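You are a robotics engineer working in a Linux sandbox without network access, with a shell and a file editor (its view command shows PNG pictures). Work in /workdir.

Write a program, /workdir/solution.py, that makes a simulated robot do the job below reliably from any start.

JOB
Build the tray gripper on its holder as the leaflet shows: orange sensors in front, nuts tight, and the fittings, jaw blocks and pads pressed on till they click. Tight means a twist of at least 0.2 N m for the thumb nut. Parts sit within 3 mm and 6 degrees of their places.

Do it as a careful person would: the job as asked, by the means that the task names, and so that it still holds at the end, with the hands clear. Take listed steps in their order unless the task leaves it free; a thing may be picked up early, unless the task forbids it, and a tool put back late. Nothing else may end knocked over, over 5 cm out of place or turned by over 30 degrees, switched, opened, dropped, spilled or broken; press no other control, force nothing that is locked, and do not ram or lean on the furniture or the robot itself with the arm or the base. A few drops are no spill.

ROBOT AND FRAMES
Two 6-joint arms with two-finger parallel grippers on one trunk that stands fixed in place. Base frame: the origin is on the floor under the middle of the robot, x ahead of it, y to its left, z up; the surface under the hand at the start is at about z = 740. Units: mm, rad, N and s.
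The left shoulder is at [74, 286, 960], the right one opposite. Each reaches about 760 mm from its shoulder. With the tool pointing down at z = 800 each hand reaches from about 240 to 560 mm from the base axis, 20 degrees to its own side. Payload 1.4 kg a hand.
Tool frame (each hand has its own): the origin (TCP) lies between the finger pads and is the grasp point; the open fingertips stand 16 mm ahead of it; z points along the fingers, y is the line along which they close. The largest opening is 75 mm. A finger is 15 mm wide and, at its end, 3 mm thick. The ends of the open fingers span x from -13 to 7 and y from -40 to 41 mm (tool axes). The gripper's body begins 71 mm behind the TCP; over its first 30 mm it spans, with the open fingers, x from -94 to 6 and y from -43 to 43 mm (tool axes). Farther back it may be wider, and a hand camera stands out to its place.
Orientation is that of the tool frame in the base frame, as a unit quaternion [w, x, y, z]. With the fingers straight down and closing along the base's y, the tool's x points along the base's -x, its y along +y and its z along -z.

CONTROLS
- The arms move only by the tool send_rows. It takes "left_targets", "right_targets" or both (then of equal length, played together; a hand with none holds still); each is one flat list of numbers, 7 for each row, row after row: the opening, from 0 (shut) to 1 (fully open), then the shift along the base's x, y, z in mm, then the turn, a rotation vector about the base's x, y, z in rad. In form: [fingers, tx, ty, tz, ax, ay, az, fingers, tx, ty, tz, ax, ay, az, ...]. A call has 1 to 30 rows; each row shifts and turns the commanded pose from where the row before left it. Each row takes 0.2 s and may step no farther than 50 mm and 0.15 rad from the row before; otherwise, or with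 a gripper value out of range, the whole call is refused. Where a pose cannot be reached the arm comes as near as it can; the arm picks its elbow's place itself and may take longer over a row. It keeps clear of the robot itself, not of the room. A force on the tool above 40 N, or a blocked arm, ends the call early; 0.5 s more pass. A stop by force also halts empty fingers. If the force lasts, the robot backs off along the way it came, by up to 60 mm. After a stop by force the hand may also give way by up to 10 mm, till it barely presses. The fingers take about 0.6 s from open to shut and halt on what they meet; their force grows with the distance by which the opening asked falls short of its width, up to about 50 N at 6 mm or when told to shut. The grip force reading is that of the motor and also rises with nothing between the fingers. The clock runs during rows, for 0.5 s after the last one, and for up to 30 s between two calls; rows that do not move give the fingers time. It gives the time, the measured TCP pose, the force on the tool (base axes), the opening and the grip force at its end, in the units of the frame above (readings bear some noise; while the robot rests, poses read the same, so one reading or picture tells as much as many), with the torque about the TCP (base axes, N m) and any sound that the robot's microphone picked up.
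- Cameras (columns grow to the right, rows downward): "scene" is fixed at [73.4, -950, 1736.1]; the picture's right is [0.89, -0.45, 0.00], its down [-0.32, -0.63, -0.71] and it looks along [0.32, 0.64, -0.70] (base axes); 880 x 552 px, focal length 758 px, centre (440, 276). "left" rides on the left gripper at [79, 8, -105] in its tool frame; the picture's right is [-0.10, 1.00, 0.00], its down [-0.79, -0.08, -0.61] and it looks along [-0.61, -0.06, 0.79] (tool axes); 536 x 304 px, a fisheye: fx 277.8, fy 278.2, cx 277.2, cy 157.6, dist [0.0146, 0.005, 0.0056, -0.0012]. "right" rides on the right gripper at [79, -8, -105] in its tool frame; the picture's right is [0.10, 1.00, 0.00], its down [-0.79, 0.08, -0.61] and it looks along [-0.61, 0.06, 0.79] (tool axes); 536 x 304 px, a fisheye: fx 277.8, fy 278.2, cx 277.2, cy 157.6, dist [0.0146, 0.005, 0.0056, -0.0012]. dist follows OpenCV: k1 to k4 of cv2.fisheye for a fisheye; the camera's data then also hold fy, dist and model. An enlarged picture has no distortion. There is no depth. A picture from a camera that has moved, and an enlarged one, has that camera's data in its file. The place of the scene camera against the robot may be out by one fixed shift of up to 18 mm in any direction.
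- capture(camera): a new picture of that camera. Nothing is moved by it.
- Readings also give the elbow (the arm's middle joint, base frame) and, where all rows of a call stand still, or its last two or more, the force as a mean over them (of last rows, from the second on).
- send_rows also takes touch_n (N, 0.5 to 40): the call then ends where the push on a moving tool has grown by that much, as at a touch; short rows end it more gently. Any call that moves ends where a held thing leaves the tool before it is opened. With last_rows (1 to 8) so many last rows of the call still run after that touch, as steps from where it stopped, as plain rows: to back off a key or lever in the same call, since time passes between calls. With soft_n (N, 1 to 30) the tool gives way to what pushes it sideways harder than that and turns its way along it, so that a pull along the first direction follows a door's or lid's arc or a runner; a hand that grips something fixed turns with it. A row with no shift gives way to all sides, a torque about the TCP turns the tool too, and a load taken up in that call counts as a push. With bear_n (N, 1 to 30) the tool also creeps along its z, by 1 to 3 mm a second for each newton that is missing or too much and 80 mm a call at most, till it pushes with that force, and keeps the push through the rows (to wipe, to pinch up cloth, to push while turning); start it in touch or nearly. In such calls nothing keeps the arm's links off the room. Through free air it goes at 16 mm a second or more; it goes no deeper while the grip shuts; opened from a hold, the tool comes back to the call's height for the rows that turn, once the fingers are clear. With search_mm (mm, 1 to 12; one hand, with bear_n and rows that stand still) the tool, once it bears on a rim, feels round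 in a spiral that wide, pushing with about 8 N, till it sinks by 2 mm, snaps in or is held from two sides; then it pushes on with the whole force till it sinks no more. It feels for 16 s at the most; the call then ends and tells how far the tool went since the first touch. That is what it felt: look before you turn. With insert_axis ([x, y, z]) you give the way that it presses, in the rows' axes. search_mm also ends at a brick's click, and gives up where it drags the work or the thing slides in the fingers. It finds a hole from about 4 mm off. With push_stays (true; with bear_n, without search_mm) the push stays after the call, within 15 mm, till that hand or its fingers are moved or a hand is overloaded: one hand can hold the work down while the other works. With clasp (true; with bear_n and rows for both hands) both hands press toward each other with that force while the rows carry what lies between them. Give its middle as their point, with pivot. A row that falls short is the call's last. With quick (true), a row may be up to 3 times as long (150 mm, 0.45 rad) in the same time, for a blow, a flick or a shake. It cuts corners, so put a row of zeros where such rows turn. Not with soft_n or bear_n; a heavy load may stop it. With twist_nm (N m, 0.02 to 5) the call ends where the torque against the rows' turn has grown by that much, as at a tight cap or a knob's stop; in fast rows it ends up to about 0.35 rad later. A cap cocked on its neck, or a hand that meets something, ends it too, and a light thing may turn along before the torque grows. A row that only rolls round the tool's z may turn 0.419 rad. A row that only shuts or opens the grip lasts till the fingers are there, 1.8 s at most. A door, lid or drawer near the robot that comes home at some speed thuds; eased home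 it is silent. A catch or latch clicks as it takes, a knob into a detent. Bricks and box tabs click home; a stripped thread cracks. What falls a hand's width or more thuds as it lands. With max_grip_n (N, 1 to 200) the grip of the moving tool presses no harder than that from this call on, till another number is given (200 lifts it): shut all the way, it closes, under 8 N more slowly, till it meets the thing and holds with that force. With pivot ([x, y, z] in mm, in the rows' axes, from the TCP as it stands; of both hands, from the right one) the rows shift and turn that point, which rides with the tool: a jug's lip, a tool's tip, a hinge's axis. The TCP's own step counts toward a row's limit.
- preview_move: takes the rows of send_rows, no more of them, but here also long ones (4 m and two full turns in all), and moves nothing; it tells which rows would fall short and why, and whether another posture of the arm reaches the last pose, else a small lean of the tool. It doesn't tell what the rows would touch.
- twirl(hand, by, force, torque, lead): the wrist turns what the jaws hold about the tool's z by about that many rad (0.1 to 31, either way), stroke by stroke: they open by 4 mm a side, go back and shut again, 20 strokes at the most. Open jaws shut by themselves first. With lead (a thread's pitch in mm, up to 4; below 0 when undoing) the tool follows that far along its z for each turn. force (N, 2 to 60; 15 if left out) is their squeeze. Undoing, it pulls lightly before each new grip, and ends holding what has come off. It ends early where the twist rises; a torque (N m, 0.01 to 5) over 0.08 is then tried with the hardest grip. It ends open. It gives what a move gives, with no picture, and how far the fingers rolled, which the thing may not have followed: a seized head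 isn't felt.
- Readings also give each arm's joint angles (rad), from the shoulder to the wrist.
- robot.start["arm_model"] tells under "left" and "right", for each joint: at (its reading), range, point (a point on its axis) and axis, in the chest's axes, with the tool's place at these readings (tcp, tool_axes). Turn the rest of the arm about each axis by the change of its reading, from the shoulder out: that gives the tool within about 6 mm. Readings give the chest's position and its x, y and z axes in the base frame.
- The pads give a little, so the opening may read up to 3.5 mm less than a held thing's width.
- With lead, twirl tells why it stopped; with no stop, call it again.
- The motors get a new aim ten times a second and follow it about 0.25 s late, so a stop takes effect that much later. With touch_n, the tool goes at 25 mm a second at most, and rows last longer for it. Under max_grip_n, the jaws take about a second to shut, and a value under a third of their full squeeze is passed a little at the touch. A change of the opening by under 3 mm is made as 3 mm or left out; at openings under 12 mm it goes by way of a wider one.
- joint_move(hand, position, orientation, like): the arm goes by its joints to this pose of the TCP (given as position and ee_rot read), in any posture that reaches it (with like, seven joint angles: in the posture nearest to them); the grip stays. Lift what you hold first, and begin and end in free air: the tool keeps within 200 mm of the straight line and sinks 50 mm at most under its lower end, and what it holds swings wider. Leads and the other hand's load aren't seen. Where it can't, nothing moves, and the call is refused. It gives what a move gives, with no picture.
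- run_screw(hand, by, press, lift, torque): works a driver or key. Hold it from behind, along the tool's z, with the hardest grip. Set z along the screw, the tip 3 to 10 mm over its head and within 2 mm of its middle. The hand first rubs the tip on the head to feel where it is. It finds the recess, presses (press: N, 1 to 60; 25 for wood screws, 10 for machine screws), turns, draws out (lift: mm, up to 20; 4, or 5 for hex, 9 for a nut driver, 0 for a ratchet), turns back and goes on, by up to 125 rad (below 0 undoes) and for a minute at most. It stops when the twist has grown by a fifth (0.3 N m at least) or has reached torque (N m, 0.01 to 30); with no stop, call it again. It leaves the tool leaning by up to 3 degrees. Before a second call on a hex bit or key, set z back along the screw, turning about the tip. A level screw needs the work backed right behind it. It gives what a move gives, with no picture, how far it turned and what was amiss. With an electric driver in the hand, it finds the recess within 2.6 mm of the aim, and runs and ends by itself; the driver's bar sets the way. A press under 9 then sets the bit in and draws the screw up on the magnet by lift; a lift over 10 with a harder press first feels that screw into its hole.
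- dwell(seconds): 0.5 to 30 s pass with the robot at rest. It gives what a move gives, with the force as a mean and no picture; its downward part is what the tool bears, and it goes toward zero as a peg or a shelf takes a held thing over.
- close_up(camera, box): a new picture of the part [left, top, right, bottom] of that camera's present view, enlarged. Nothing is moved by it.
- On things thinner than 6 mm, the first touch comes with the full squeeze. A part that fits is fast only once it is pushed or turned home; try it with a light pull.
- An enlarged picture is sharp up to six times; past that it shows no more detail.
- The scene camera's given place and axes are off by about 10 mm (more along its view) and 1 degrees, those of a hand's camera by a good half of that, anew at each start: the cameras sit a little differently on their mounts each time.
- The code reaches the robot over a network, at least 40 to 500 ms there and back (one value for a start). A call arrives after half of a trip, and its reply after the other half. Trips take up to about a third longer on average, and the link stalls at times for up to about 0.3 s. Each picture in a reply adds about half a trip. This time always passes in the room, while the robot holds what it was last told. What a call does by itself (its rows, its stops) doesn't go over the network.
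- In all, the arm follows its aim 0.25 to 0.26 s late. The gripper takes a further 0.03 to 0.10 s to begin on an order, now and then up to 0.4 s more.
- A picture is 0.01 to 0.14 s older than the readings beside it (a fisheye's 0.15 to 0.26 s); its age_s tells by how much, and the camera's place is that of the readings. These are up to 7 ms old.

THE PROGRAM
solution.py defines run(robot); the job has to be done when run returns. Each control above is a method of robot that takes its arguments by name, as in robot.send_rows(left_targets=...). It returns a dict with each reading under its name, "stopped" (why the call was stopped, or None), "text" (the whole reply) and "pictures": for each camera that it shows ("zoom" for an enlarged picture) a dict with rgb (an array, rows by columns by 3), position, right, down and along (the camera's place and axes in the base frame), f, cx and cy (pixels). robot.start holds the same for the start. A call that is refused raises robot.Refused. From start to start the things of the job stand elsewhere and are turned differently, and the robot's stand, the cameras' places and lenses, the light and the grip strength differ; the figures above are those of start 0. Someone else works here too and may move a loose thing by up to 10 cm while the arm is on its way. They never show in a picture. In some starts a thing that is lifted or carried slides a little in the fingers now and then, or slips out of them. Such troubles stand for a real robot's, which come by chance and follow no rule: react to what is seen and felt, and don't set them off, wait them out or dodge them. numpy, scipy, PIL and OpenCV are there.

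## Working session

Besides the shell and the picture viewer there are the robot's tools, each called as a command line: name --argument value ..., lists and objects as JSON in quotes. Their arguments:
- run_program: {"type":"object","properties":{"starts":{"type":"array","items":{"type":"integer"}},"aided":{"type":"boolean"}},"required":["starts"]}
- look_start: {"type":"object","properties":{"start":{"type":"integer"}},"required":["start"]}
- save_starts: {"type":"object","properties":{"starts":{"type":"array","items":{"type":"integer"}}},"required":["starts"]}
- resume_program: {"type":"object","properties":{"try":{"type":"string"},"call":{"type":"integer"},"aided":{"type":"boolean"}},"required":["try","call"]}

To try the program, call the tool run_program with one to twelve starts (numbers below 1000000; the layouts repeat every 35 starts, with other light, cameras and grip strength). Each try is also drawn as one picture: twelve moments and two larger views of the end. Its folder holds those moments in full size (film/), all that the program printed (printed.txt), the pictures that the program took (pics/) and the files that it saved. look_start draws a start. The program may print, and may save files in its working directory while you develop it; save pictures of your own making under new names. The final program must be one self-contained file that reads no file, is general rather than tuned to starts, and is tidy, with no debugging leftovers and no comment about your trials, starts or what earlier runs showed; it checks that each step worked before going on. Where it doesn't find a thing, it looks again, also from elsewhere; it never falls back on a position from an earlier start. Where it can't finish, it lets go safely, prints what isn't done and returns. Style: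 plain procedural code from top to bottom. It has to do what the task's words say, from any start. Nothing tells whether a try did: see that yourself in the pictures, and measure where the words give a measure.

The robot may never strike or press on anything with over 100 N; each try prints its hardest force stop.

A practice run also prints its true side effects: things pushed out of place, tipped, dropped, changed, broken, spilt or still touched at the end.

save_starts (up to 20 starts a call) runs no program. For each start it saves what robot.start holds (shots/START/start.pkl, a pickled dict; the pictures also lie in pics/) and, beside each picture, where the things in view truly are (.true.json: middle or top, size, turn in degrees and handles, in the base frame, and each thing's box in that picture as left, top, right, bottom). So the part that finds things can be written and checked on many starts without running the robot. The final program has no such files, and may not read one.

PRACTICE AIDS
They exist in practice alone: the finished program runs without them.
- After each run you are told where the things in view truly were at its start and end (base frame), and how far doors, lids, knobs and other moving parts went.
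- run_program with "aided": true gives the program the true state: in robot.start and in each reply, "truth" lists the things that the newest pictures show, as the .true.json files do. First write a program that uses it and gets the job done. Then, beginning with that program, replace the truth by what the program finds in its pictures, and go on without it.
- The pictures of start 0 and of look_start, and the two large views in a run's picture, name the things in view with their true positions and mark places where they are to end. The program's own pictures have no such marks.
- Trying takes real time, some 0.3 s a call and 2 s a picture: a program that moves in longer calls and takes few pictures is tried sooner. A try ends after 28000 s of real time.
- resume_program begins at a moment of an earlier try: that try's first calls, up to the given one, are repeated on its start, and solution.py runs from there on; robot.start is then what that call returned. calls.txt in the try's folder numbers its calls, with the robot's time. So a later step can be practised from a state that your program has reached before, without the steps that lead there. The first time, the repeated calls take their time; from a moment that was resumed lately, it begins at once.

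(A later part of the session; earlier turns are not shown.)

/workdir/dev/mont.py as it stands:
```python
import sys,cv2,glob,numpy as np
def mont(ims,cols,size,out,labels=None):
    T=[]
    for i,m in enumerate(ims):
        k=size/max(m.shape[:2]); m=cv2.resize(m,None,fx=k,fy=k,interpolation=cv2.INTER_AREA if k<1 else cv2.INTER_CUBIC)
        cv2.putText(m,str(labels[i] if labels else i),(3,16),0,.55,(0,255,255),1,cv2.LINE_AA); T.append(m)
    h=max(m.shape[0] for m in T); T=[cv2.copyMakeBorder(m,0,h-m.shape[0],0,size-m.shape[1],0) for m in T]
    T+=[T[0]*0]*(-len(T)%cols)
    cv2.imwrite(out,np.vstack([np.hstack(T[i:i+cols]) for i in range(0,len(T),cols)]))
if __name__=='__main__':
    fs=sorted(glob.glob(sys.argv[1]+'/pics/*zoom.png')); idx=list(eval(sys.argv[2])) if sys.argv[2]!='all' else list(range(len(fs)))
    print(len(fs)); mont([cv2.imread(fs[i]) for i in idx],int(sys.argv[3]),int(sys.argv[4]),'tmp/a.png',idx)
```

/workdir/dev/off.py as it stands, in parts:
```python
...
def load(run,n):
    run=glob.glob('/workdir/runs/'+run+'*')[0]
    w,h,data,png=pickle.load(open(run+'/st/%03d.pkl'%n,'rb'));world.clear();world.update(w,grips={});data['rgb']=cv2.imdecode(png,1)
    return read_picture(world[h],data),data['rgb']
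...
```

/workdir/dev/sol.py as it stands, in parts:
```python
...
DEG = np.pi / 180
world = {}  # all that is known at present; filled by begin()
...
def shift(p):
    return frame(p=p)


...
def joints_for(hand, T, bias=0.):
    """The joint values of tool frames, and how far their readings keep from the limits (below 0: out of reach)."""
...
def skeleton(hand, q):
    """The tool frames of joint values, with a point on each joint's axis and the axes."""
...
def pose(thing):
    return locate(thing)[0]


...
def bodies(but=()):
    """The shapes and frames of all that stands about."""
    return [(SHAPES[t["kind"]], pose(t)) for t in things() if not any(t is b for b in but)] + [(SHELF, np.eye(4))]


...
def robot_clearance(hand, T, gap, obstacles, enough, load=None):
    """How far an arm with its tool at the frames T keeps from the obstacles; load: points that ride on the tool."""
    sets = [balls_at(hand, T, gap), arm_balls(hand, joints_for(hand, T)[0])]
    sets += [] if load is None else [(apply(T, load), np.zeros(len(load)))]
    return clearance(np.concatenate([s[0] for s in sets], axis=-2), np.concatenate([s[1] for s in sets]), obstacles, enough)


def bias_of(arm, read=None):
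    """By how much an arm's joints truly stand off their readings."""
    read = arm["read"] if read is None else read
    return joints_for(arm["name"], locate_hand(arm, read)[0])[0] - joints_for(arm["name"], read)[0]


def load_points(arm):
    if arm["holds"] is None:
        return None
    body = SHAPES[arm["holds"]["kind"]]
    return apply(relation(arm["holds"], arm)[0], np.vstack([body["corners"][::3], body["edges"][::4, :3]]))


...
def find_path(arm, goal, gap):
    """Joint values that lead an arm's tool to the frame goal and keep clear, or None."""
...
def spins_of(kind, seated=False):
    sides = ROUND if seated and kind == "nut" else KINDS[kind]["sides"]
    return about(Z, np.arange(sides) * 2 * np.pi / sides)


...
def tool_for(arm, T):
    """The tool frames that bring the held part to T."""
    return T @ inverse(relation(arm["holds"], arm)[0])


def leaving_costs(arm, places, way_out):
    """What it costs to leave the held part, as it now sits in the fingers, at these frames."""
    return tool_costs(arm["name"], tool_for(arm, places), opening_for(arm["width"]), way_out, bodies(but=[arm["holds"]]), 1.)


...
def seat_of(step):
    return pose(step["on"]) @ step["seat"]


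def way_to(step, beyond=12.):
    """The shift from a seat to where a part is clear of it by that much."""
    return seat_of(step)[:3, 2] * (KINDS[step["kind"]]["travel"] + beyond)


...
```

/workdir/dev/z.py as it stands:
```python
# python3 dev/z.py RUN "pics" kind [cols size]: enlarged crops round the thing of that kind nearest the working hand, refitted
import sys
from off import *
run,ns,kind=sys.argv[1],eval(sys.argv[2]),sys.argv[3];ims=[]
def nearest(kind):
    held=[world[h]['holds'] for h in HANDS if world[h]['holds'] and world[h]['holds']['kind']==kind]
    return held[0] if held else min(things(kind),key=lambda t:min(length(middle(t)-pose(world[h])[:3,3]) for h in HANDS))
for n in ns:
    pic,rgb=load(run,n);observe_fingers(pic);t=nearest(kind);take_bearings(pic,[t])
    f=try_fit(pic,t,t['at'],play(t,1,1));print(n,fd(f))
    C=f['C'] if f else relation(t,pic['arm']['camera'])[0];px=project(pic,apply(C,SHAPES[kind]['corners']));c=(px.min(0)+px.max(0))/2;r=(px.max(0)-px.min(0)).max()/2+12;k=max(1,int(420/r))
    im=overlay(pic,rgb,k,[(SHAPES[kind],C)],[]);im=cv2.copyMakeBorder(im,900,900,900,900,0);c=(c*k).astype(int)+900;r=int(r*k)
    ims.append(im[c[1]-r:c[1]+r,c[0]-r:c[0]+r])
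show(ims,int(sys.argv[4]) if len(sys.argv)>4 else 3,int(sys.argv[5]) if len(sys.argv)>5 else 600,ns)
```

```bash
cd /workdir/dev && cat > /tmp/s1.py <<'E'
import sys;sys.path.insert(0,'/workdir/dev')
from off import *
np.set_printoptions(precision=2,suppress=True,linewidth=200)
for s in (3,4):
    rows=pickle.load(open(f'/workdir/runs/018_start{s}/stiff.pkl','rb'));dq=[];tau=[]
    for cmd,read,w,ja in rows:
        q=joints_for('right',read)[0];_,pts,ax=skeleton('right',q)
        J=np.c_[np.cross(ax,read[:3,3]-pts)/1000,ax];tau.append(J@w);dq.append(joints_for('right',cmd)[0]-q)
        if s==3: print((cmd[:3,3]-read[:3,3]).round(1),w,'dq',(dq[-1]/DEG),'tau',tau[-1])
    dq,tau=np.array(dq),np.array(tau)
    for j in range(6):
        p=np.polyfit(dq[:,j],-tau[:,j],1);print(s,j,'k %.1f Nm/rad'%p[0],'res %.2f'%np.std(-tau[:,j]-np.polyval(p,dq[:,j])),'range %.2f'%np.ptp(tau[:,j]))
E
python3 /tmp/s1.py
```

```text
[0. 0. 0.] [-1.   -2.7  -0.2   0.08 -0.04  0.04] dq [0. 0. 0. 0. 0. 0.] tau [-0.65  0.36  0.86  0.53 -0.19 -0.11]
[5.6 1.3 0.7] [-4.4  -0.8   2.    0.05 -0.12 -0.03] dq [-0.1   0.28 -0.25 -1.13 -0.62 -0.46] tau [ 1.06 -0.55  0.54  0.61  0.25  0.02]
[-4.9 -1.5 -0.5] [ 4.1   0.7   0.2  -0.04  0.11  0.03] dq [ 0.28 -0.1  -0.08  1.38 -0.04  0.27] tau [-1.02 -0.45 -1.11 -0.69 -0.29 -0.01]
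[1.5 4.8 0.7] [-3.5  -3.6   2.3   0.21  0.    0.  ] dq [ 0.2   0.05  0.03 -1.14  0.22 -0.08] tau [-0.22 -0.54  0.86  0.86 -0.02 -0.05]
[-0.8 -5.  -0.2] [ 0.2   4.5   0.8  -0.24 -0.02 -0.03] dq [-0.1  -0.15  0.16  0.77 -0.72 -0.24] tau [ 1.59 -0.66 -1.2  -0.66  0.36  0.09]
[-0.1 -0.3  5.8] [ 0.9   0.2  -8.5  -0.06 -0.09  0.03] dq [ 0.3  -0.57 -0.34  0.89 -0.96  0.19] tau [-0.18  3.85  2.26  0.4   0.09 -0.06]
[ 0.6  0.1 -5.1] [-3.2  -2.   12.3   0.11  0.17  0.03] dq [ 0.14  0.52  0.51 -1.18 -0.58  0.22] tau [ 0.3  -5.2  -2.37  0.03 -0.09 -0.04]
[-0.8  1.   0.3] [-0.2   1.9   2.   -0.26  0.01 -0.04] dq [ 0.1  -0.45  0.91 -1.05  0.06  0.37] tau [ 0.73 -0.91 -0.82 -0.24  0.04 -0.02]
[ 1.1 -1.6  0.5] [-1.1  -1.9   0.2   0.22  0.08  0.05] dq [ 0.28  0.    0.1  -0.13 -1.46 -0.16] tau [-0.3   0.1   0.55  0.38  0.08 -0.01]
[-1.2  0.5  0.6] [-0.5  -0.2   0.3   0.06 -0.15  0.  ] dq [ 0.12 -0.23  0.28 -0.14  0.11 -0.2 ] tau [ 0.08 -0.22 -0.07 -0.05 -0.04  0.02]
[ 1.  -1.1 -0.3] [ 0.7   0.    1.2  -0.05  0.1   0.02] dq [ 0.14 -0.22  0.78 -1.14 -0.83 -0.58] tau [-0.2  -0.52 -0.43 -0.1  -0.07 -0.04]
[-0.7  0.4 -0.1] [-0.6  -0.3  -1.7  -0.1  -0.05 -0.09] dq [ 0.05 -0.11  0.24 -0.33  0.32 -0.99] tau [-0.01  0.92  0.76  0.31 -0.06  0.01]
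[ 0.2 -0.5  0.2] [-1.   -1.2   0.3   0.08  0.    0.11] dq [ 0.33  0.04  0.01  0.16 -1.39  1.38] tau [-0.02  0.01  0.38  0.28  0.04 -0.1 ]
[-0.1  0.5  0.1] [ 1.2   2.    0.2  -0.11  0.06 -0.12] dq [ 0.16 -0.22  0.54 -0.88 -0.09 -1.28] tau [ 0.24 -0.28 -0.7  -0.42  0.04  0.13]
3 0 k 182.7 Nm/rad res 0.49 range 2.60
3 1 k 277.0 Nm/rad res 1.24 range 9.05
3 2 k 108.8 Nm/rad res 0.90 range 4.64
3 3 k 11.0 Nm/rad res 0.43 range 1.55
3 4 k 6.6 Nm/rad res 0.14 range 0.65
3 5 k 4.0 Nm/rad res 0.05 range 0.24
4 0 k 235.8 Nm/rad res 0.51 range 2.75
4 1 k 359.6 Nm/rad res 1.62 range 12.02
4 2 k 201.1 Nm/rad res 0.90 range 6.39
4 3 k 5.7 Nm/rad res 0.38 range 1.43
4 4 k 7.1 Nm/rad res 0.16 range 0.59
4 5 k 5.4 Nm/rad res 0.06 range 0.31
```

```bash
cd /workdir/dev && cat > /tmp/s2.py <<'E'
import sys;sys.path.insert(0,'/workdir/dev')
from off import *
from scipy.optimize import nnls
A=[];b=[]
for s in (3,4):
    rows=pickle.load(open(f'/workdir/runs/018_start{s}/stiff.pkl','rb'));E=[]
    for cmd,read,w,ja in rows:
        q=joints_for('right',read)[0];_,pts,ax=skeleton('right',q)
        J=np.c_[np.cross(ax,read[:3,3]-pts)/1000,ax];E.append((joints_for('right',cmd)[0]-q,-J@w,J,w))
    for i in (1,3,5):
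        dq,tau,J=(E[i][0]-E[i+1][0])/2,(E[i][1]-E[i+1][1])/2,E[i][2]
        print(s,i,'dq',dq/DEG,'tau',tau,'k',tau/dq,'w',(E[i][3]-E[i+1][3])/2)
        for k in range(6): A.append(J[:,k]*tau*(1000 if k<3 else 100));b.append(J[:,k]@dq*(1000 if k<3 else 100))
c,r=nnls(np.array(A),np.array(b));print('k',1/np.maximum(c,1e-9),r/np.sqrt(len(b)));print((np.array(A)@c).reshape(-1,6));print(np.array(b).reshape(-1,6))
E
python3 /tmp/s2.py
```

```text
3 1 dq [-0.19  0.19 -0.08 -1.26 -0.29 -0.36] tau [-1.04  0.05 -0.83 -0.65 -0.27 -0.02] k [309.6   16.01 559.99  29.57  53.35   2.56] w [-4.25 -0.75  0.9   0.04 -0.11 -0.03]
3 3 dq [ 0.15  0.1  -0.06 -0.96  0.47  0.08] tau [ 0.9  -0.06 -1.03 -0.76  0.19  0.07] k [339.41 -34.31 940.62  45.58  23.17  48.59] w [-1.85 -4.05  0.75  0.22  0.01  0.01]
3 5 dq [ 0.08 -0.54 -0.43  1.04 -0.19 -0.01] tau [ 0.24 -4.53 -2.32 -0.19 -0.09  0.01] k [177.57 479.32 312.37 -10.32  26.5  -53.85] w [  2.05   1.1  -10.4   -0.08  -0.13   0.  ]
4 1 dq [-0.18  0.27 -0.04 -1.53 -0.11 -0.21] tau [-0.81  0.41 -0.84 -0.61 -0.21  0.  ] k [ 260.74   85.79 1068.67   22.78  109.38   -0.03] w [-4.75 -0.6   1.9   0.04 -0.19 -0.01]
4 3 dq [ 0.19  0.3  -0.43 -0.3   0.65 -0.1 ] tau [ 1.37 -0.04 -0.9  -0.46  0.26 -0.03] k [406.09  -6.84 119.26  87.48  22.92  14.94] w [-1.15 -4.5   0.3   0.43 -0.05  0.03]
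4 5 dq [ 0.05 -0.6  -0.56  1.39 -0.24  0.07] tau [ 0.4  -6.01 -3.2  -0.41  0.07  0.08] k [480.77 574.28 324.16 -16.85 -17.66  70.35] w [  4.25   1.45 -16.55  -0.07  -0.29   0.01]
k [3.48e+02 7.22e+02 1.00e+09 4.16e+01 3.53e+01 1.00e+09] 1.1121417477119608
[[ 4.35  0.41  1.24  0.57 -1.6  -0.61]
 [ 1.62  4.64  1.08  1.64 -0.96  0.48]
 [ 1.39  1.24  3.33  0.58 -0.93 -0.04]
 [ 3.71  0.05  1.19  0.34 -1.45 -0.54]
 [ 0.57  3.93  0.9   1.16 -0.56  0.77]
 [ 2.28  2.51  4.32  1.15 -1.42  0.23]]
[[ 5.3   1.39  0.52  0.73 -1.78 -0.  ]
 [ 1.12  4.91  0.35  1.74 -0.61  0.48]
 [-0.37 -0.22  5.46 -0.31 -0.13  0.01]
 [ 5.61  1.55  0.73  0.91 -2.01 -0.11]
 [ 1.    4.67  0.35  1.14 -0.08  1.07]
 [-0.24 -0.53  5.   -0.45  0.14 -0.24]]
```

```bash
cd /workdir/dev && cat > /tmp/p3.py <<'E'
import sys;sys.path.insert(0,'/workdir/dev')
from off import *
pic,rgb=load('017_start1',110);arm=world['left'];s=[s for s in world['steps'] if s['part'] is None][0]
spins=spins_of('pin',True);c=leaving_costs(arm,seat_of(s)@spins,way_to(s));print(c)
goal=tool_for(arm,shift(way_to(s,26))@seat_of(s)@spins[c.argmin()])
print(joints_for('left',pose(arm),bias_of(arm)),joints_for('left',goal,bias_of(arm)));print(pose(arm).round(2),goal.round(2))
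obs=bodies(but=[arm['holds']]);print(robot_clearance('left',np.array([pose(arm),goal]),12,obs,14,load_points(arm)))
for up in (10,20,40,90,160): T=shift(up*Z)@pose(arm);print(up,joints_for('left',T,bias_of(arm))[1],robot_clearance('left',T[None],12,obs,14,load_points(arm)))
t=time.time();print(find_path(arm,goal,12),time.time()-t)
E
python3 /tmp/p3.py; python3 z.py 017_start1 "[101,102,103,106,108,109,114,115,116]" pin 3 500
```

```text
[ inf  inf  inf  inf  inf  inf  inf  inf  inf  inf  inf  inf  inf  inf 4.18 3.38  inf  inf  inf  inf  inf  inf  inf  inf]
(array([-0.77,  1.12,  0.9 ,  0.12, -0.4 ,  0.73]), np.float64(0.7163369696474606)) (array([ 0.14,  0.32,  2.14, -0.25, -0.87,  1.71]), np.float64(0.28100605621471064))
[[   0.16    0.97    0.18  481.02]
 [   0.7     0.02   -0.72 -162.48]
 [  -0.7     0.24   -0.67  768.32]
 [   0.      0.      0.      1.  ]] [[  0.48   0.71   0.51 472.35]
 [  0.72   0.02  -0.7  259.96]
 [ -0.5    0.71  -0.5  851.58]
 [  0.     0.     0.     1.  ]]
[ 7.71 14.  ]
10 0.714528275624017 [7.59]
20 0.7107970660997012 [7.61]
40 0.6974882538783989 [-1.24]
90 0.6280110695158141 [11.21]
160 0.4187979218902555 [14.]
None 0.4436659812927246
101 n33 e0.70 c1.00 s1.7 
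102 n51 e0.90 c1.00 s0.5 
103 n50 e1.00 c0.77 s0.9 
106 n34 e0.91 c1.00 s1.5 
108 n37 e1.00 c1.00 s0.6 
109 n15 e0.93 c0.94 s1.4 
114 n53 e0.58 c0.97 s2.8 
115 n40 e0.90 c1.00 s3.4 
116 n17 e1.00 c1.00 s2.5 
```

```bash
cd /workdir; wc -l src/*.py; cat src/10_frames.py src/20_shapes.py src/25_parts.py
```

```text
   94 src/10_frames.py
  206 src/20_shapes.py
   98 src/25_parts.py
   58 src/30_arm.py
  149 src/40_filter.py
  450 src/50_vision.py
  265 src/60_plan.py
  180 src/70_motion.py
  353 src/80_work.py
   64 src/90_run.py
 1917 total
"""Builds the tray gripper on its holder, in the order of the leaflet.

The hand cameras find every thing by fitting its shape to the edges and colours of a picture.
One Kalman filter holds the places of all things and the errors of both arms and cameras.
A planner picks the arm and the grip for each part, and sets the part down to take it anew
where no single grip serves. Units are mm, rad, N and s; frames are 4 x 4 matrices.
"""
import cv2
import numpy as np
from scipy.spatial import ConvexHull
from scipy.spatial.transform import Rotation

TABLE = 740.0
HANDS = ("left", "right")
X, Y, Z = np.eye(3)
DEG = np.pi / 180

world = {}  # all that is known at present; filled by begin()


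# ---------------------------------------------------------------------------------- frames

def length(v):
    return np.sqrt(np.sum(np.square(v), axis=-1))


def unit(v):
    return v / (length(v)[..., None] + 1e-12)


def turn(v):
    """The rotation matrices of rotation vectors."""
    v = np.asarray(v, float)
    return cv2.Rodrigues(v)[0] if v.ndim == 1 else Rotation.from_rotvec(v).as_matrix()


def turn_vector(R):
    return Rotation.from_matrix(R).as_rotvec()


def frame(R=np.eye(3), p=(0, 0, 0)):
    R, p = np.asarray(R, float), np.asarray(p, float)
    T = np.zeros(np.broadcast_shapes(R.shape[:-2], p.shape[:-1]) + (4, 4))
    T[..., :3, :3], T[..., :3, 3], T[..., 3, 3] = R, p, 1
    return T


def shift(p):
    return frame(p=p)


def about(axis, angle):
    return frame(turn(np.multiply.outer(angle, axis)))


def inverse(T):
    R = np.swapaxes(T[..., :3, :3], -1, -2)
    return frame(R, -(R @ T[..., :3, 3:])[..., 0])


def apply(T, points):
    points = np.asarray(points, float)
    origin = T[..., :3, 3] if points.ndim == 1 else T[..., None, :3, 3]
    return points @ np.swapaxes(T[..., :3, :3], -1, -2) + origin


def twist(x):
    """The frame of a small shift and turn, given as six numbers."""
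    return frame(turn(x[..., 3:]), x[..., :3])


def untwist(T):
    return np.concatenate([T[..., :3, 3], turn_vector(T[..., :3, :3])], axis=-1)


def adjoint(T):
    """Carries twists from the frame T to the frame that T is given in."""
    R, A = T[:3, :3], np.zeros((6, 6))
    A[:3, :3], A[3:, 3:], A[:3, 3:] = R, R, np.cross(T[:3, 3], R.T).T
    return A


def spread(point, along, around):
    """The covariance of a frame that may shift, and turn (in degrees) about one of its points."""
    A = adjoint(shift(point))
    sigma = np.r_[np.broadcast_to(along, 3), np.broadcast_to(around, 3) * DEG]
    return A @ np.diag(sigma ** 2) @ A.T


def square_frame(R, p):
    u, _, vt = np.linalg.svd(R)
    return frame(u @ vt, p)


# ---------------------------------------------------------------------------------- shapes
# A piece of a shape has convex solids (corner points), edges (point, direction and the normals
# of the two faces), rods (foot, top and radius; their outline depends on the view) and patches
# (point, normal and colour). Bare metal mirrors the table, so it has a colour only on top.

GREEN, GREY, DARK, LIGHT, BLUE, YELLOW, ORANGE, RED, METAL, PLAIN = range(10)


def solid(corners):
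    return {"solids": [np.array(corners, float)]}


def edge(a, b, normal, other=None):
    a, b = np.array(a, float), np.array(b, float)
    count = int(max(2, min(length(b - a) / 1.5, 10), length(b - a) / 7))
    faces = [*unit(b - a), *normal, *(normal if other is None else other)]
    return {"edges": [[*(a + (b - a) * (i + .5) / count), *faces] for i in range(count)]}


def ring(centre, radius, normal=Z, colour=None, rim=False):
    """A circle on a face: a hole, a disc, or with rim the end of a rod."""
    u = unit(np.cross(normal, Y if abs(normal[0]) > .9 else X))
    angles = (np.arange(20 if radius > 6 else 14) + .5) * 2 * np.pi / (20 if radius > 6 else 14)
    outs = np.outer(np.cos(angles), u) + np.outer(np.sin(angles), np.cross(normal, u))
    edges = [[*(centre + radius * o), *np.cross(normal, o), *normal, *(o if rim else normal)] for o in outs]
    patches = [[*(centre + .45 * radius * o), *normal, colour] for o in outs[::4] if colour is not None]
    return {"edges": edges, "patches": patches, "discs": [[*centre, radius]] if not rim else []}


def box(low, high, colour=PLAIN, edges=True):
    ends, piece = np.array([low, high], float), {"edges": [], "patches": []}
    size = ends[1] - ends[0]
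    gap = max(3, np.sqrt(size @ np.roll(size, 1) / 70))
    for a in range(3):
        b, c = (a + 1) % 3, (a + 2) % 3
        grid = [ends[0, k] + size[k] * (np.arange(n) + .5) / n for k in (b, c) for n in [max(1, round(size[k] / gap))]]
        for i in (0, 1):
            normal = np.eye(3)[a] * (2 * i - 1)
            piece["patches"] += [[*np.roll([ends[i, a], u, v], a), *normal, colour] for u in grid[0] for v in grid[1]]
            for j in (0, 1) if edges else ():
                p, q = (np.roll([ends[i, a], ends[j, b], ends[k, c]], a) for k in (0, 1))
                piece["edges"] += edge(p, q, normal, np.eye(3)[b] * (2 * j - 1))["edges"]
    return {**piece, **solid([[x, y, z] for x in ends[:, 0] for y in ends[:, 1] for z in ends[:, 2]])}


def rod(foot, radius, height, colour, rims=(0, 1), sides=16):
    """An upright cylinder; with six sides a hexagon, which shows no outline."""
    foot = np.array(foot, float)
    outs = about(Z, np.arange(sides) * 2 * np.pi / sides)[:, :3, 0]
    levels = max(1, round(height / 4))
    piece = solid([foot + radius * o + h * Z for o in outs for h in (0, height)])
    piece["patches"] = [[*(foot + radius * o + (i + .5) / levels * height * Z), *o, colour]
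                        for o in outs[::2 if sides > 12 else 1] for i in range(levels)]
    piece["edges"] = [e for i in rims for e in ring(foot + i * height * Z, radius, (2 * i - 1) * Z, rim=True)["edges"]]
    piece["rods"] = [[*foot, *(foot + height * Z), radius]] if sides > 6 and height > 2 else []
    return piece


def stem(radius, height):
    """A bare pin with a chamfered tip at the origin."""
    return [rod((0, 0, 1.2), radius, height - 1.2, METAL, (0,)), rod((0, 0, 0), radius - 1.2, 1.2, PLAIN, (), 6)]


def face(centre, inner, outer, normal, colour):
    """Colour patches on a flat ring."""
    outs = about(Z, np.arange(8) * np.pi / 4)[:, :3, 0]
    return {"patches": [[*(centre + (inner + (outer - inner) * k) * o), *normal, colour] for o in outs for k in (.3, .7)]}


def moved(piece, T):
    R, out = T[:3, :3], {"solids": [apply(T, corners) for corners in piece.get("solids", [])]}
    for key, places, directions in (("edges", [0], [3, 6, 9]), ("patches", [0], [3]), ("rods", [0, 3], []), ("discs", [0], [])):
        rows = np.array(piece.get(key, []), float)
        for i in places + directions if len(rows) else []:
            rows[:, i:i + 3] = rows[:, i:i + 3] @ R.T + (T[:3, 3] if i in places else 0)
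        out[key] = list(rows)
    return out


def planes_of(corners):
    planes = ConvexHull(corners).equations
    return planes[np.unique(planes.round(3) + 0., axis=0, return_index=True)[1]]


def shape(*pieces):
    """Joins pieces to one shape, ready for use."""
    out = {"solids": [s for piece in pieces for s in piece.get("solids", [])]}
    for key, width in (("edges", 12), ("patches", 7), ("rods", 7), ("discs", 4)):
        out[key] = np.array([row for piece in pieces for row in piece.get(key, [])], float).reshape(-1, width)
    out["planes"] = [planes_of(corners) for corners in out["solids"]]
    points, keep = out["patches"][:, :3], np.ones(len(out["patches"]), bool)
    for disc in out["discs"]:
        distance = length(points - disc[:3])
        keep &= (distance > disc[3] + .5) | np.isclose(distance, .45 * disc[3])
    for planes in out["planes"]:
        keep &= depth_outside(planes, points + .5 * out["patches"][:, 3:6]) > 0
    out["patches"] = out["patches"][keep]
    out["corners"], out["boxes"] = np.vstack(out["solids"]), [(c.min(0), c.max(0)) for c in out["solids"]]
    out["low"], out["high"] = out["corners"].min(0), out["corners"].max(0)
    out["middle"], out["radius"] = (out["low"] + out["high"]) / 2, length(out["high"] - out["low"]) / 2
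    return out


def depth_outside(planes, points):
    return (points @ planes[:, :3].T + planes[:, 3]).max(-1)


def both(make):
    return [piece for side in (-1, 1) for piece in make(side)]


def tabs(axis, reach):
    """The two low tabs by which a fixture is screwed to the table."""
    ends = np.array([[reach, -13, 0], [reach + 23, 13, 6]])[:, [axis, 1 - axis, 2]]
    return [moved(box(*ends, edges=False), about(Z, angle)) for angle in (0, np.pi)]


def plate_shape():
    outline = [(-30, 0), (30, 0), (32, 2), (32, 108), (30, 110), (-30, 110), (-32, 108), (-32, 2)]
    pieces = [solid([(x, y, z) for x, z in outline for y in (-2, 2)]),
              {"patches": box((-30, -2, 0), (30, 2, 110), METAL)["patches"]}]
    for side in (-1, 1):
        y, normal = 2 * side, side * Y
        for (a, b), (c, d), other in zip(outline[::2], outline[1::2], (-Z, X, Z, -X)):
            pieces.append(edge((a, y, b), (c, y, d), normal, other))
        for s in (-1, 1):
            pieces += [edge((s * x, y, 38), (s * x, y, 79), normal) for x in (4.95, 23.2)]
            pieces += [edge((s * 10.5, y, z), (s * 17.5, y, z), normal) for z in (32.1, 84.3)]
    return shape(*pieces)


def nut_shape():
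    corners = about(Z, (np.arange(12) + .5) * np.pi / 6)[:, :3, 0] * 13
    pieces = [solid([c + z * Z for c in corners for z in (4.9, 15)]), rod((0, 0, 0), 8, 4.9, YELLOW, (0,)),
              ring(15 * Z, 3.3), ring(0 * Z, 3.3, -Z), face(15 * Z, 4, 12.5, Z, YELLOW), face(4.9 * Z, 8, 12.5, -Z, YELLOW),
              {"rods": [[0, 0, 4.9, 0, 0, 15, 12.85]]}]
    for a, b in zip(corners, np.roll(corners, 1, axis=0)):
        out = unit(a + b)
        pieces += [edge(a + z * Z, b + z * Z, normal, out) for z, normal in ((4.9, -Z), (15, Z))]
        pieces.append({"patches": [[*((a + b) / 2 + 10 * Z), *out, YELLOW]]})
    return shape(*pieces)


SHAPES = {
    "holder": shape(
        box((-54.6, -79.7, .6), (54.6, 79.7, 7.4), GREY), box((-27, -55, 7.4), (27, 55, 40), METAL),
        {"patches": [[-27, y, z, -1, 0, 0, YELLOW] for y in range(-36, 37, 6) for z in (18, 30)]},
        *both(lambda s: [rod((0, 42 * s, 40), 2.9, 54.3, PLAIN, (0,)), ring(np.r_[0, 42 * s, 95.5], 2),
                         ring(np.r_[15, 13 * s, 40], 4.3, Z, DARK)])),
    "rack": shape(box((-44, -96, 0), (44, 96, 18), LIGHT), *tabs(1, 96),
                  *both(lambda s: [ring(np.r_[24 * s, y, 18], 4.4) for y in (-72, -24, 24, 72)])),
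    "stand": shape(box((-43, -41, 0), (43, 41, 24), LIGHT), *tabs(0, 43)),
    "block": shape(box((-11, -30, 0), (11, 30, 34), LIGHT), *tabs(0, 11)),
    "leaflet": shape(
        solid([(x, y, z) for y in (-210, 210) for x, z in ((0, 0), (0, 5), (149, 262), (260, 0))]),
        edge((0, -210, 5), (0, 210, 5), (-.87, 0, .5)),
        *both(lambda s: [edge((0, 210 * s, 5), (58, 210 * s, 105), (-.87, 0, .5))]),
        {"patches": [[.577 * z - 4, y, z, -.87, 0, .5, LIGHT] for y in range(-195, 196, 26) for z in (11, 40)]
         + [[-10, y, 0, *Z, GREEN] for y in range(-195, 196, 18)]
         + [[x, y, 0, *Z, GREEN] for y in (-224, 224) for x in range(0, 30, 6)]}),
    "dowel": shape(rod((0, 0, 1.35), 4, 27.9, METAL), rod((0, 0, 0), 2.7, 30.6, PLAIN, (), 6),
                   ring(30.6 * Z, 2.7, Z, METAL), ring(0 * Z, 2.7, -Z, METAL)),
    "adapter": shape(box((-26, -55, 0), (26, 55, 10), DARK),
                     *both(lambda s: [ring(np.r_[x, y * s, z], r, normal) for x, y, r in ((0, 42, 3.44), (15, 13, 4.3))
                                      for z, normal in ((10, Z), (0, -Z))])),
    "head": shape(box((-26, -90, 0), (26, 90, 32), METAL),
                  *both(lambda s: [ring(np.r_[0, 42 * s, 32], 3.35, Z, DARK), ring(np.r_[-6, 14 * s, 32], 4.12),
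                                   ring(np.r_[0, 42 * s, 0], 3.35, -Z, DARK), ring(np.r_[15, 13 * s, 0], 4.3, -Z)]),
                  *both(lambda s: both(lambda t: [rod((15 * t, 75 * s, 32), 2.9, 8, PLAIN, (0,), 8),
                                                  ring(np.r_[15 * t, 75 * s, 41], 1.85)]))),
    "nut": nut_shape(),
    "fitting": shape(*stem(4, 12), rod((0, 0, 12), 8.5, 9, PLAIN, (), 6),
                     rod((0, 0, 21), 6.9, 10.2, METAL, ()), rod((0, 0, 31.2), 7.45, 2.6, BLUE),
                     ring(34.3 * Z, 3.9, Z, DARK), face(34.3 * Z, 4.2, 7, Z, BLUE)),
    "jaw": shape(box((-58, -12, 0), (58, 12, 32), BLUE),
                 *both(lambda s: [ring(np.r_[47 * s, 0, 32], 4.35), ring(np.r_[0, 12 * s, 22], 2.75, s * Y),
                                  ring(np.r_[15 * s, 0, 0], 3.2, -Z),
                                  edge((-32.6, 2.53 * s, 32), (32.6, 2.53 * s, 32), Z),
                                  edge((32.6 * s, -2.5, 32), (32.6 * s, 2.5, 32), Z)])),
    "buffer": shape(*stem(4, 13), rod((0, 0, 13), 8, 1.5, PLAIN, ()), rod((0, 0, 14.5), 8, 16, DARK),
                    rod((0, 0, 30.5), 5.5, 2.5, DARK, (1,), 6), face(33 * Z, 0, 5.5, Z, DARK)),
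    "sensor": shape(*stem(4, 13), rod((0, 0, 13), 8.1, 4, PLAIN, (), 6),
                    rod((0, 0, 17), 6.2, 29.2, ORANGE), ring(47.4 * Z, 3.8, Z, DARK)),
    "plate": plate_shape(),
    "pin": shape(*stem(2.5, 25), rod((0, 0, 25), 7, 14.4, RED, (0,)), rod((0, 0, 39.4), 5.5, 1.6, RED, (1,), 6),
                 face(41 * Z, 0, 5.5, Z, RED), face(25 * Z, 3, 7, -Z, RED)),
    "pad": shape(box((-37, -8, 0), (37, 8, 18.8), LIGHT), *both(lambda s: [edge((-32, 2.3 * s, 0), (32, 2.3 * s, 0), -Z)])),
}
SHELF = shape(box((-120, -430, 700), (178, 430, 865)))

# A finger, level by level: z, the x of its back edge and its thickness. Its front is at x = 6.
FINGER = np.array([(16, -6, 2.4), (13, -10, 2.8), (-15, -32, 8.6), (-36, -57, 17), (-48, -97, 21.5), (-64, -97, 23.5)])


def hand_shape(gap):
    """The gripper in the tool frame, with the finger edges that its own camera sees."""
    pieces = [box((-98, -46, -88), (7, 46, -63), edges=False), rod((-44, 0, -200), 32, 112, PLAIN, ())]
    for side in (-1, 1):
        corners = np.array([[[x, side * (gap / 2 + y), z] for x in (back, 6) for y in (0, thick)] for z, back, thick in FINGER])
        pieces += [solid(corners[i:j].reshape(-1, 3)) for i, j in ((0, 3), (2, 4), (3, 6))]
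        lines = [((6, 2.74, 13), (6, 6.3, -8)), ((6, 8.6, -16), (6, 20.5, -45))]
        lines += [((-3, 0, 16), (3, 0, 16)), ((-10, 0, 13), (-31, 0, -15))] if gap > 40 else []
        pieces += [edge(*((x, side * (gap / 2 + y), z) for x, y, z in line), (.7, 0, -.7)) for line in lines]
    return shape(*pieces)


# ---------------------------------------------------------------------------------- parts
# Every part goes in along its own -z. Per kind: how it can rest on the table, the colour that
# gives it away, its mass in kg, how many equal sides it has about z, how far it slides home,
# and where it is pinched: (point, closing axis, width, half sizes of the pinched face, cost).

def tipped(*degrees):
    return [about(Y, angle * DEG) for angle in degrees]


def rolled(*degrees):
    return [about(X, angle * DEG) for angle in degrees]


def level_pin(centre, side):
    """The frame of a lock pin whose knob starts at centre and points to that side."""
    return shift(centre) @ about(X, -side * np.pi / 2) @ shift(-25 * Z)


ROUND = 24
KINDS = {
    "holder": dict(rests=tipped(0), colour=YELLOW),
    "rack": dict(rests=tipped(0), colour=ORANGE),
    "block": dict(rests=tipped(0), colour=RED),
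    "leaflet": dict(rests=tipped(0), colour=LIGHT),
    "stand": dict(rests=tipped(0), colour=LIGHT),
    "head": dict(rests=tipped(0, 90, -90, 180) + rolled(90), colour=LIGHT, mass=.7, sides=1, travel=45.5,
                 pinches=[((0, y, 20), X, 52, (0, 40, 11), abs(y) / 12) for y in (0, -45, 45)]
                 + [((0, y, 16), Z, 32, (24, 14, 0), 3) for y in (-52, 52)]),
    "adapter": dict(rests=tipped(0), colour=DARK, mass=.15, sides=1, travel=55.5,
                    pinches=[((0, y, 6), X, 52, (0, 25, 4), abs(y) / 20) for y in (0, -30, 30)]),
    "jaw": dict(rests=rolled(0, 90) + tipped(90), colour=BLUE, mass=.15, sides=2, travel=9, resists=4,
                pinches=[((x, 0, z), Y, 24, (14, 0, 12), abs(x) / 15) for x, z in ((0, 20), (-44, 16), (44, 16))]
                + [((x, 0, 16), Z, 32, (12, 11, 0), 1 + abs(x) / 15) for x in (0, -46, 46)]),
    "nut": dict(rests=tipped(0, 180, 90), colour=YELLOW, mass=.03, sides=12, travel=13.5, resists=6, thread=6, play=(1, 1, 8),
                pinches=[((0, 0, 10), Y, 25.1, (3, 0, 5), 0)]),
    "pad": dict(rests=rolled(0, 90) + tipped(90), colour=LIGHT, mass=.02, sides=2, travel=10, resists=4,
                pinches=[((x, 0, 11), Y, 16, (12, 0, 7), abs(x) / 10) for x in (0, -24, 24)]
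                + [((x, 0, 9.4), Z, 18.8, (12, 7, 0), 2) for x in (0, -24, 24)]),
    "buffer": dict(rests=tipped(0, 90, 75, 180), colour=DARK, mass=.01, sides=ROUND, travel=13,
                   pinches=[((0, 0, 22.5), Y, 16, (0, 0, 7), 0)]),
    "sensor": dict(rests=tipped(92, 76, 0, 180), colour=ORANGE, mass=.02, sides=ROUND, travel=13,
                   pinches=[((0, 0, z), Y, 12.4, (0, 0, 9), (z - 29) / 30) for z in (29, 37)]),
    "fitting": dict(rests=tipped(90, 75, 0, 180), colour=BLUE, mass=.02, sides=ROUND, travel=12, resists=5,
                    pinches=[((0, 0, 28), Y, 14.9, (0, 0, 5.5), 0)]),
    "pin": dict(rests=tipped(90, 80, 180), colour=RED, mass=.01, sides=ROUND, travel=25,
                pinches=[((0, 0, 33), Y, 14, (0, 0, 6.5), 0)]),
    "plate": dict(rests=rolled(90), colour=LIGHT, mass=.07, sides=2, travel=20, play=(1.6, .5, .4),
                  pinches=[((x, 0, 97), Y, 4, (14, 0, 11), abs(x) / 20) for x in (0, -18, 18)]
                  + [((0, 0, z), X, 64, (0, 2, 20), 2) for z in (60, 88)]),
    "dowel": dict(rests=tipped(0, 90), colour=GREY, mass=.01, sides=ROUND, travel=12,
                  pinches=[((0, 0, 24), Y, 8, (0, 0, 5.5), 0)]),
}

# How a part may be set down on its way, and what the risk of that costs.
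for _kind, _ways in {"head": ((0, 0), (1, 3), (2, 3), (4, 6)), "adapter": ((0, 0),), "jaw": ((0, 0), (1, 0), (2, 3)),
                     "nut": ((0, 0), (2, 6)), "pad": ((0, 0), (1, 0), (2, 5)), "buffer": ((0, 1), (1, 4)),
                     "sensor": ((0, 3),), "fitting": ((0, 3),), "pin": ((0, 2),), "plate": ((0, 6),),
                     "dowel": ((0, 1), (1, 6))}.items():
    KINDS[_kind]["layovers"] = [(KINDS[_kind]["rests"][i], price) for i, price in _ways]

# What the fixtures hold at first, in their own frames.
KIT = {
    "rack": [(kind, shift((x, y, z))) for kind, y, z in (("sensor", -24, 5), ("fitting", 24, 6)) for x in (-24, 24)],
    "stand": [("plate", shift((0, y, 4))) for y in (-22, 22)],
    "block": [("pin", level_pin((0, 30.8 * side, 23.7), side)) for side in (-1, 1)],
}
FIXTURES = ("holder", "rack", "block", "leaflet", "stand")
FILLED = {kind: shape(SHAPES[kind], *(moved(SHAPES[part], T) for part, T in KIT[kind])) for kind in KIT}

# The leaflet's steps: each part with its seat in the holder's frame (x to the back, y to the left),
# and the kind of thing that it sits on.
STEPS = (
    [("dowel", shift((15, y, 28)), "holder") for y in (-13, 13)]
    + [("adapter", shift((0, 0, 40)), "holder"), ("head", shift((0, 0, 50)), "holder")]
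    + [("nut", shift((0, y, 82)), "holder") for y in (-42, 42)]
    + [("fitting", shift((-6, y, 70)), "head") for y in (-14, 14)]
    + [("jaw", shift((0, y, 82)), "head") for y in (-75, 75)]
    + [("buffer", shift((47, y, 101)), "jaw") for y in (-75, 75)]
    + [("sensor", shift((-47, y, 101)), "jaw") for y in (-75, 75)]
    + [("plate", shift((0, y, 94)), "jaw") for y in (-75, 75)]
    + [("pin", level_pin((0, 87 * side, 104), side), "jaw") for side in (-1, 1)]
    + [("pad", shift((0, y, 194)), "plate") for y in (-75, 75)])

CLICKING = ("fitting", "jaw", "pad")
PITCH = 1.  # of the studs' thread

# Half turns after which a part looks much the same.
FLIPS = {"head": (Z,), "adapter": (X, Y, Z), "jaw": (X,), "pad": (X,), "plate": (X,)}


def resting(kind, R, x=0., y=0.):
    """The frame of a thing that lies on the table, turned by R, with its middle over x, y."""
    body = SHAPES[kind]
    middle = R[:3, :3] @ (body["middle"] * (kind not in FIXTURES))
    lowest = 0 if kind in FIXTURES else (body["corners"] @ R[2, :3]).min()
    return frame(R[:3, :3], (x - middle[0], y - middle[1], TABLE - lowest))
```

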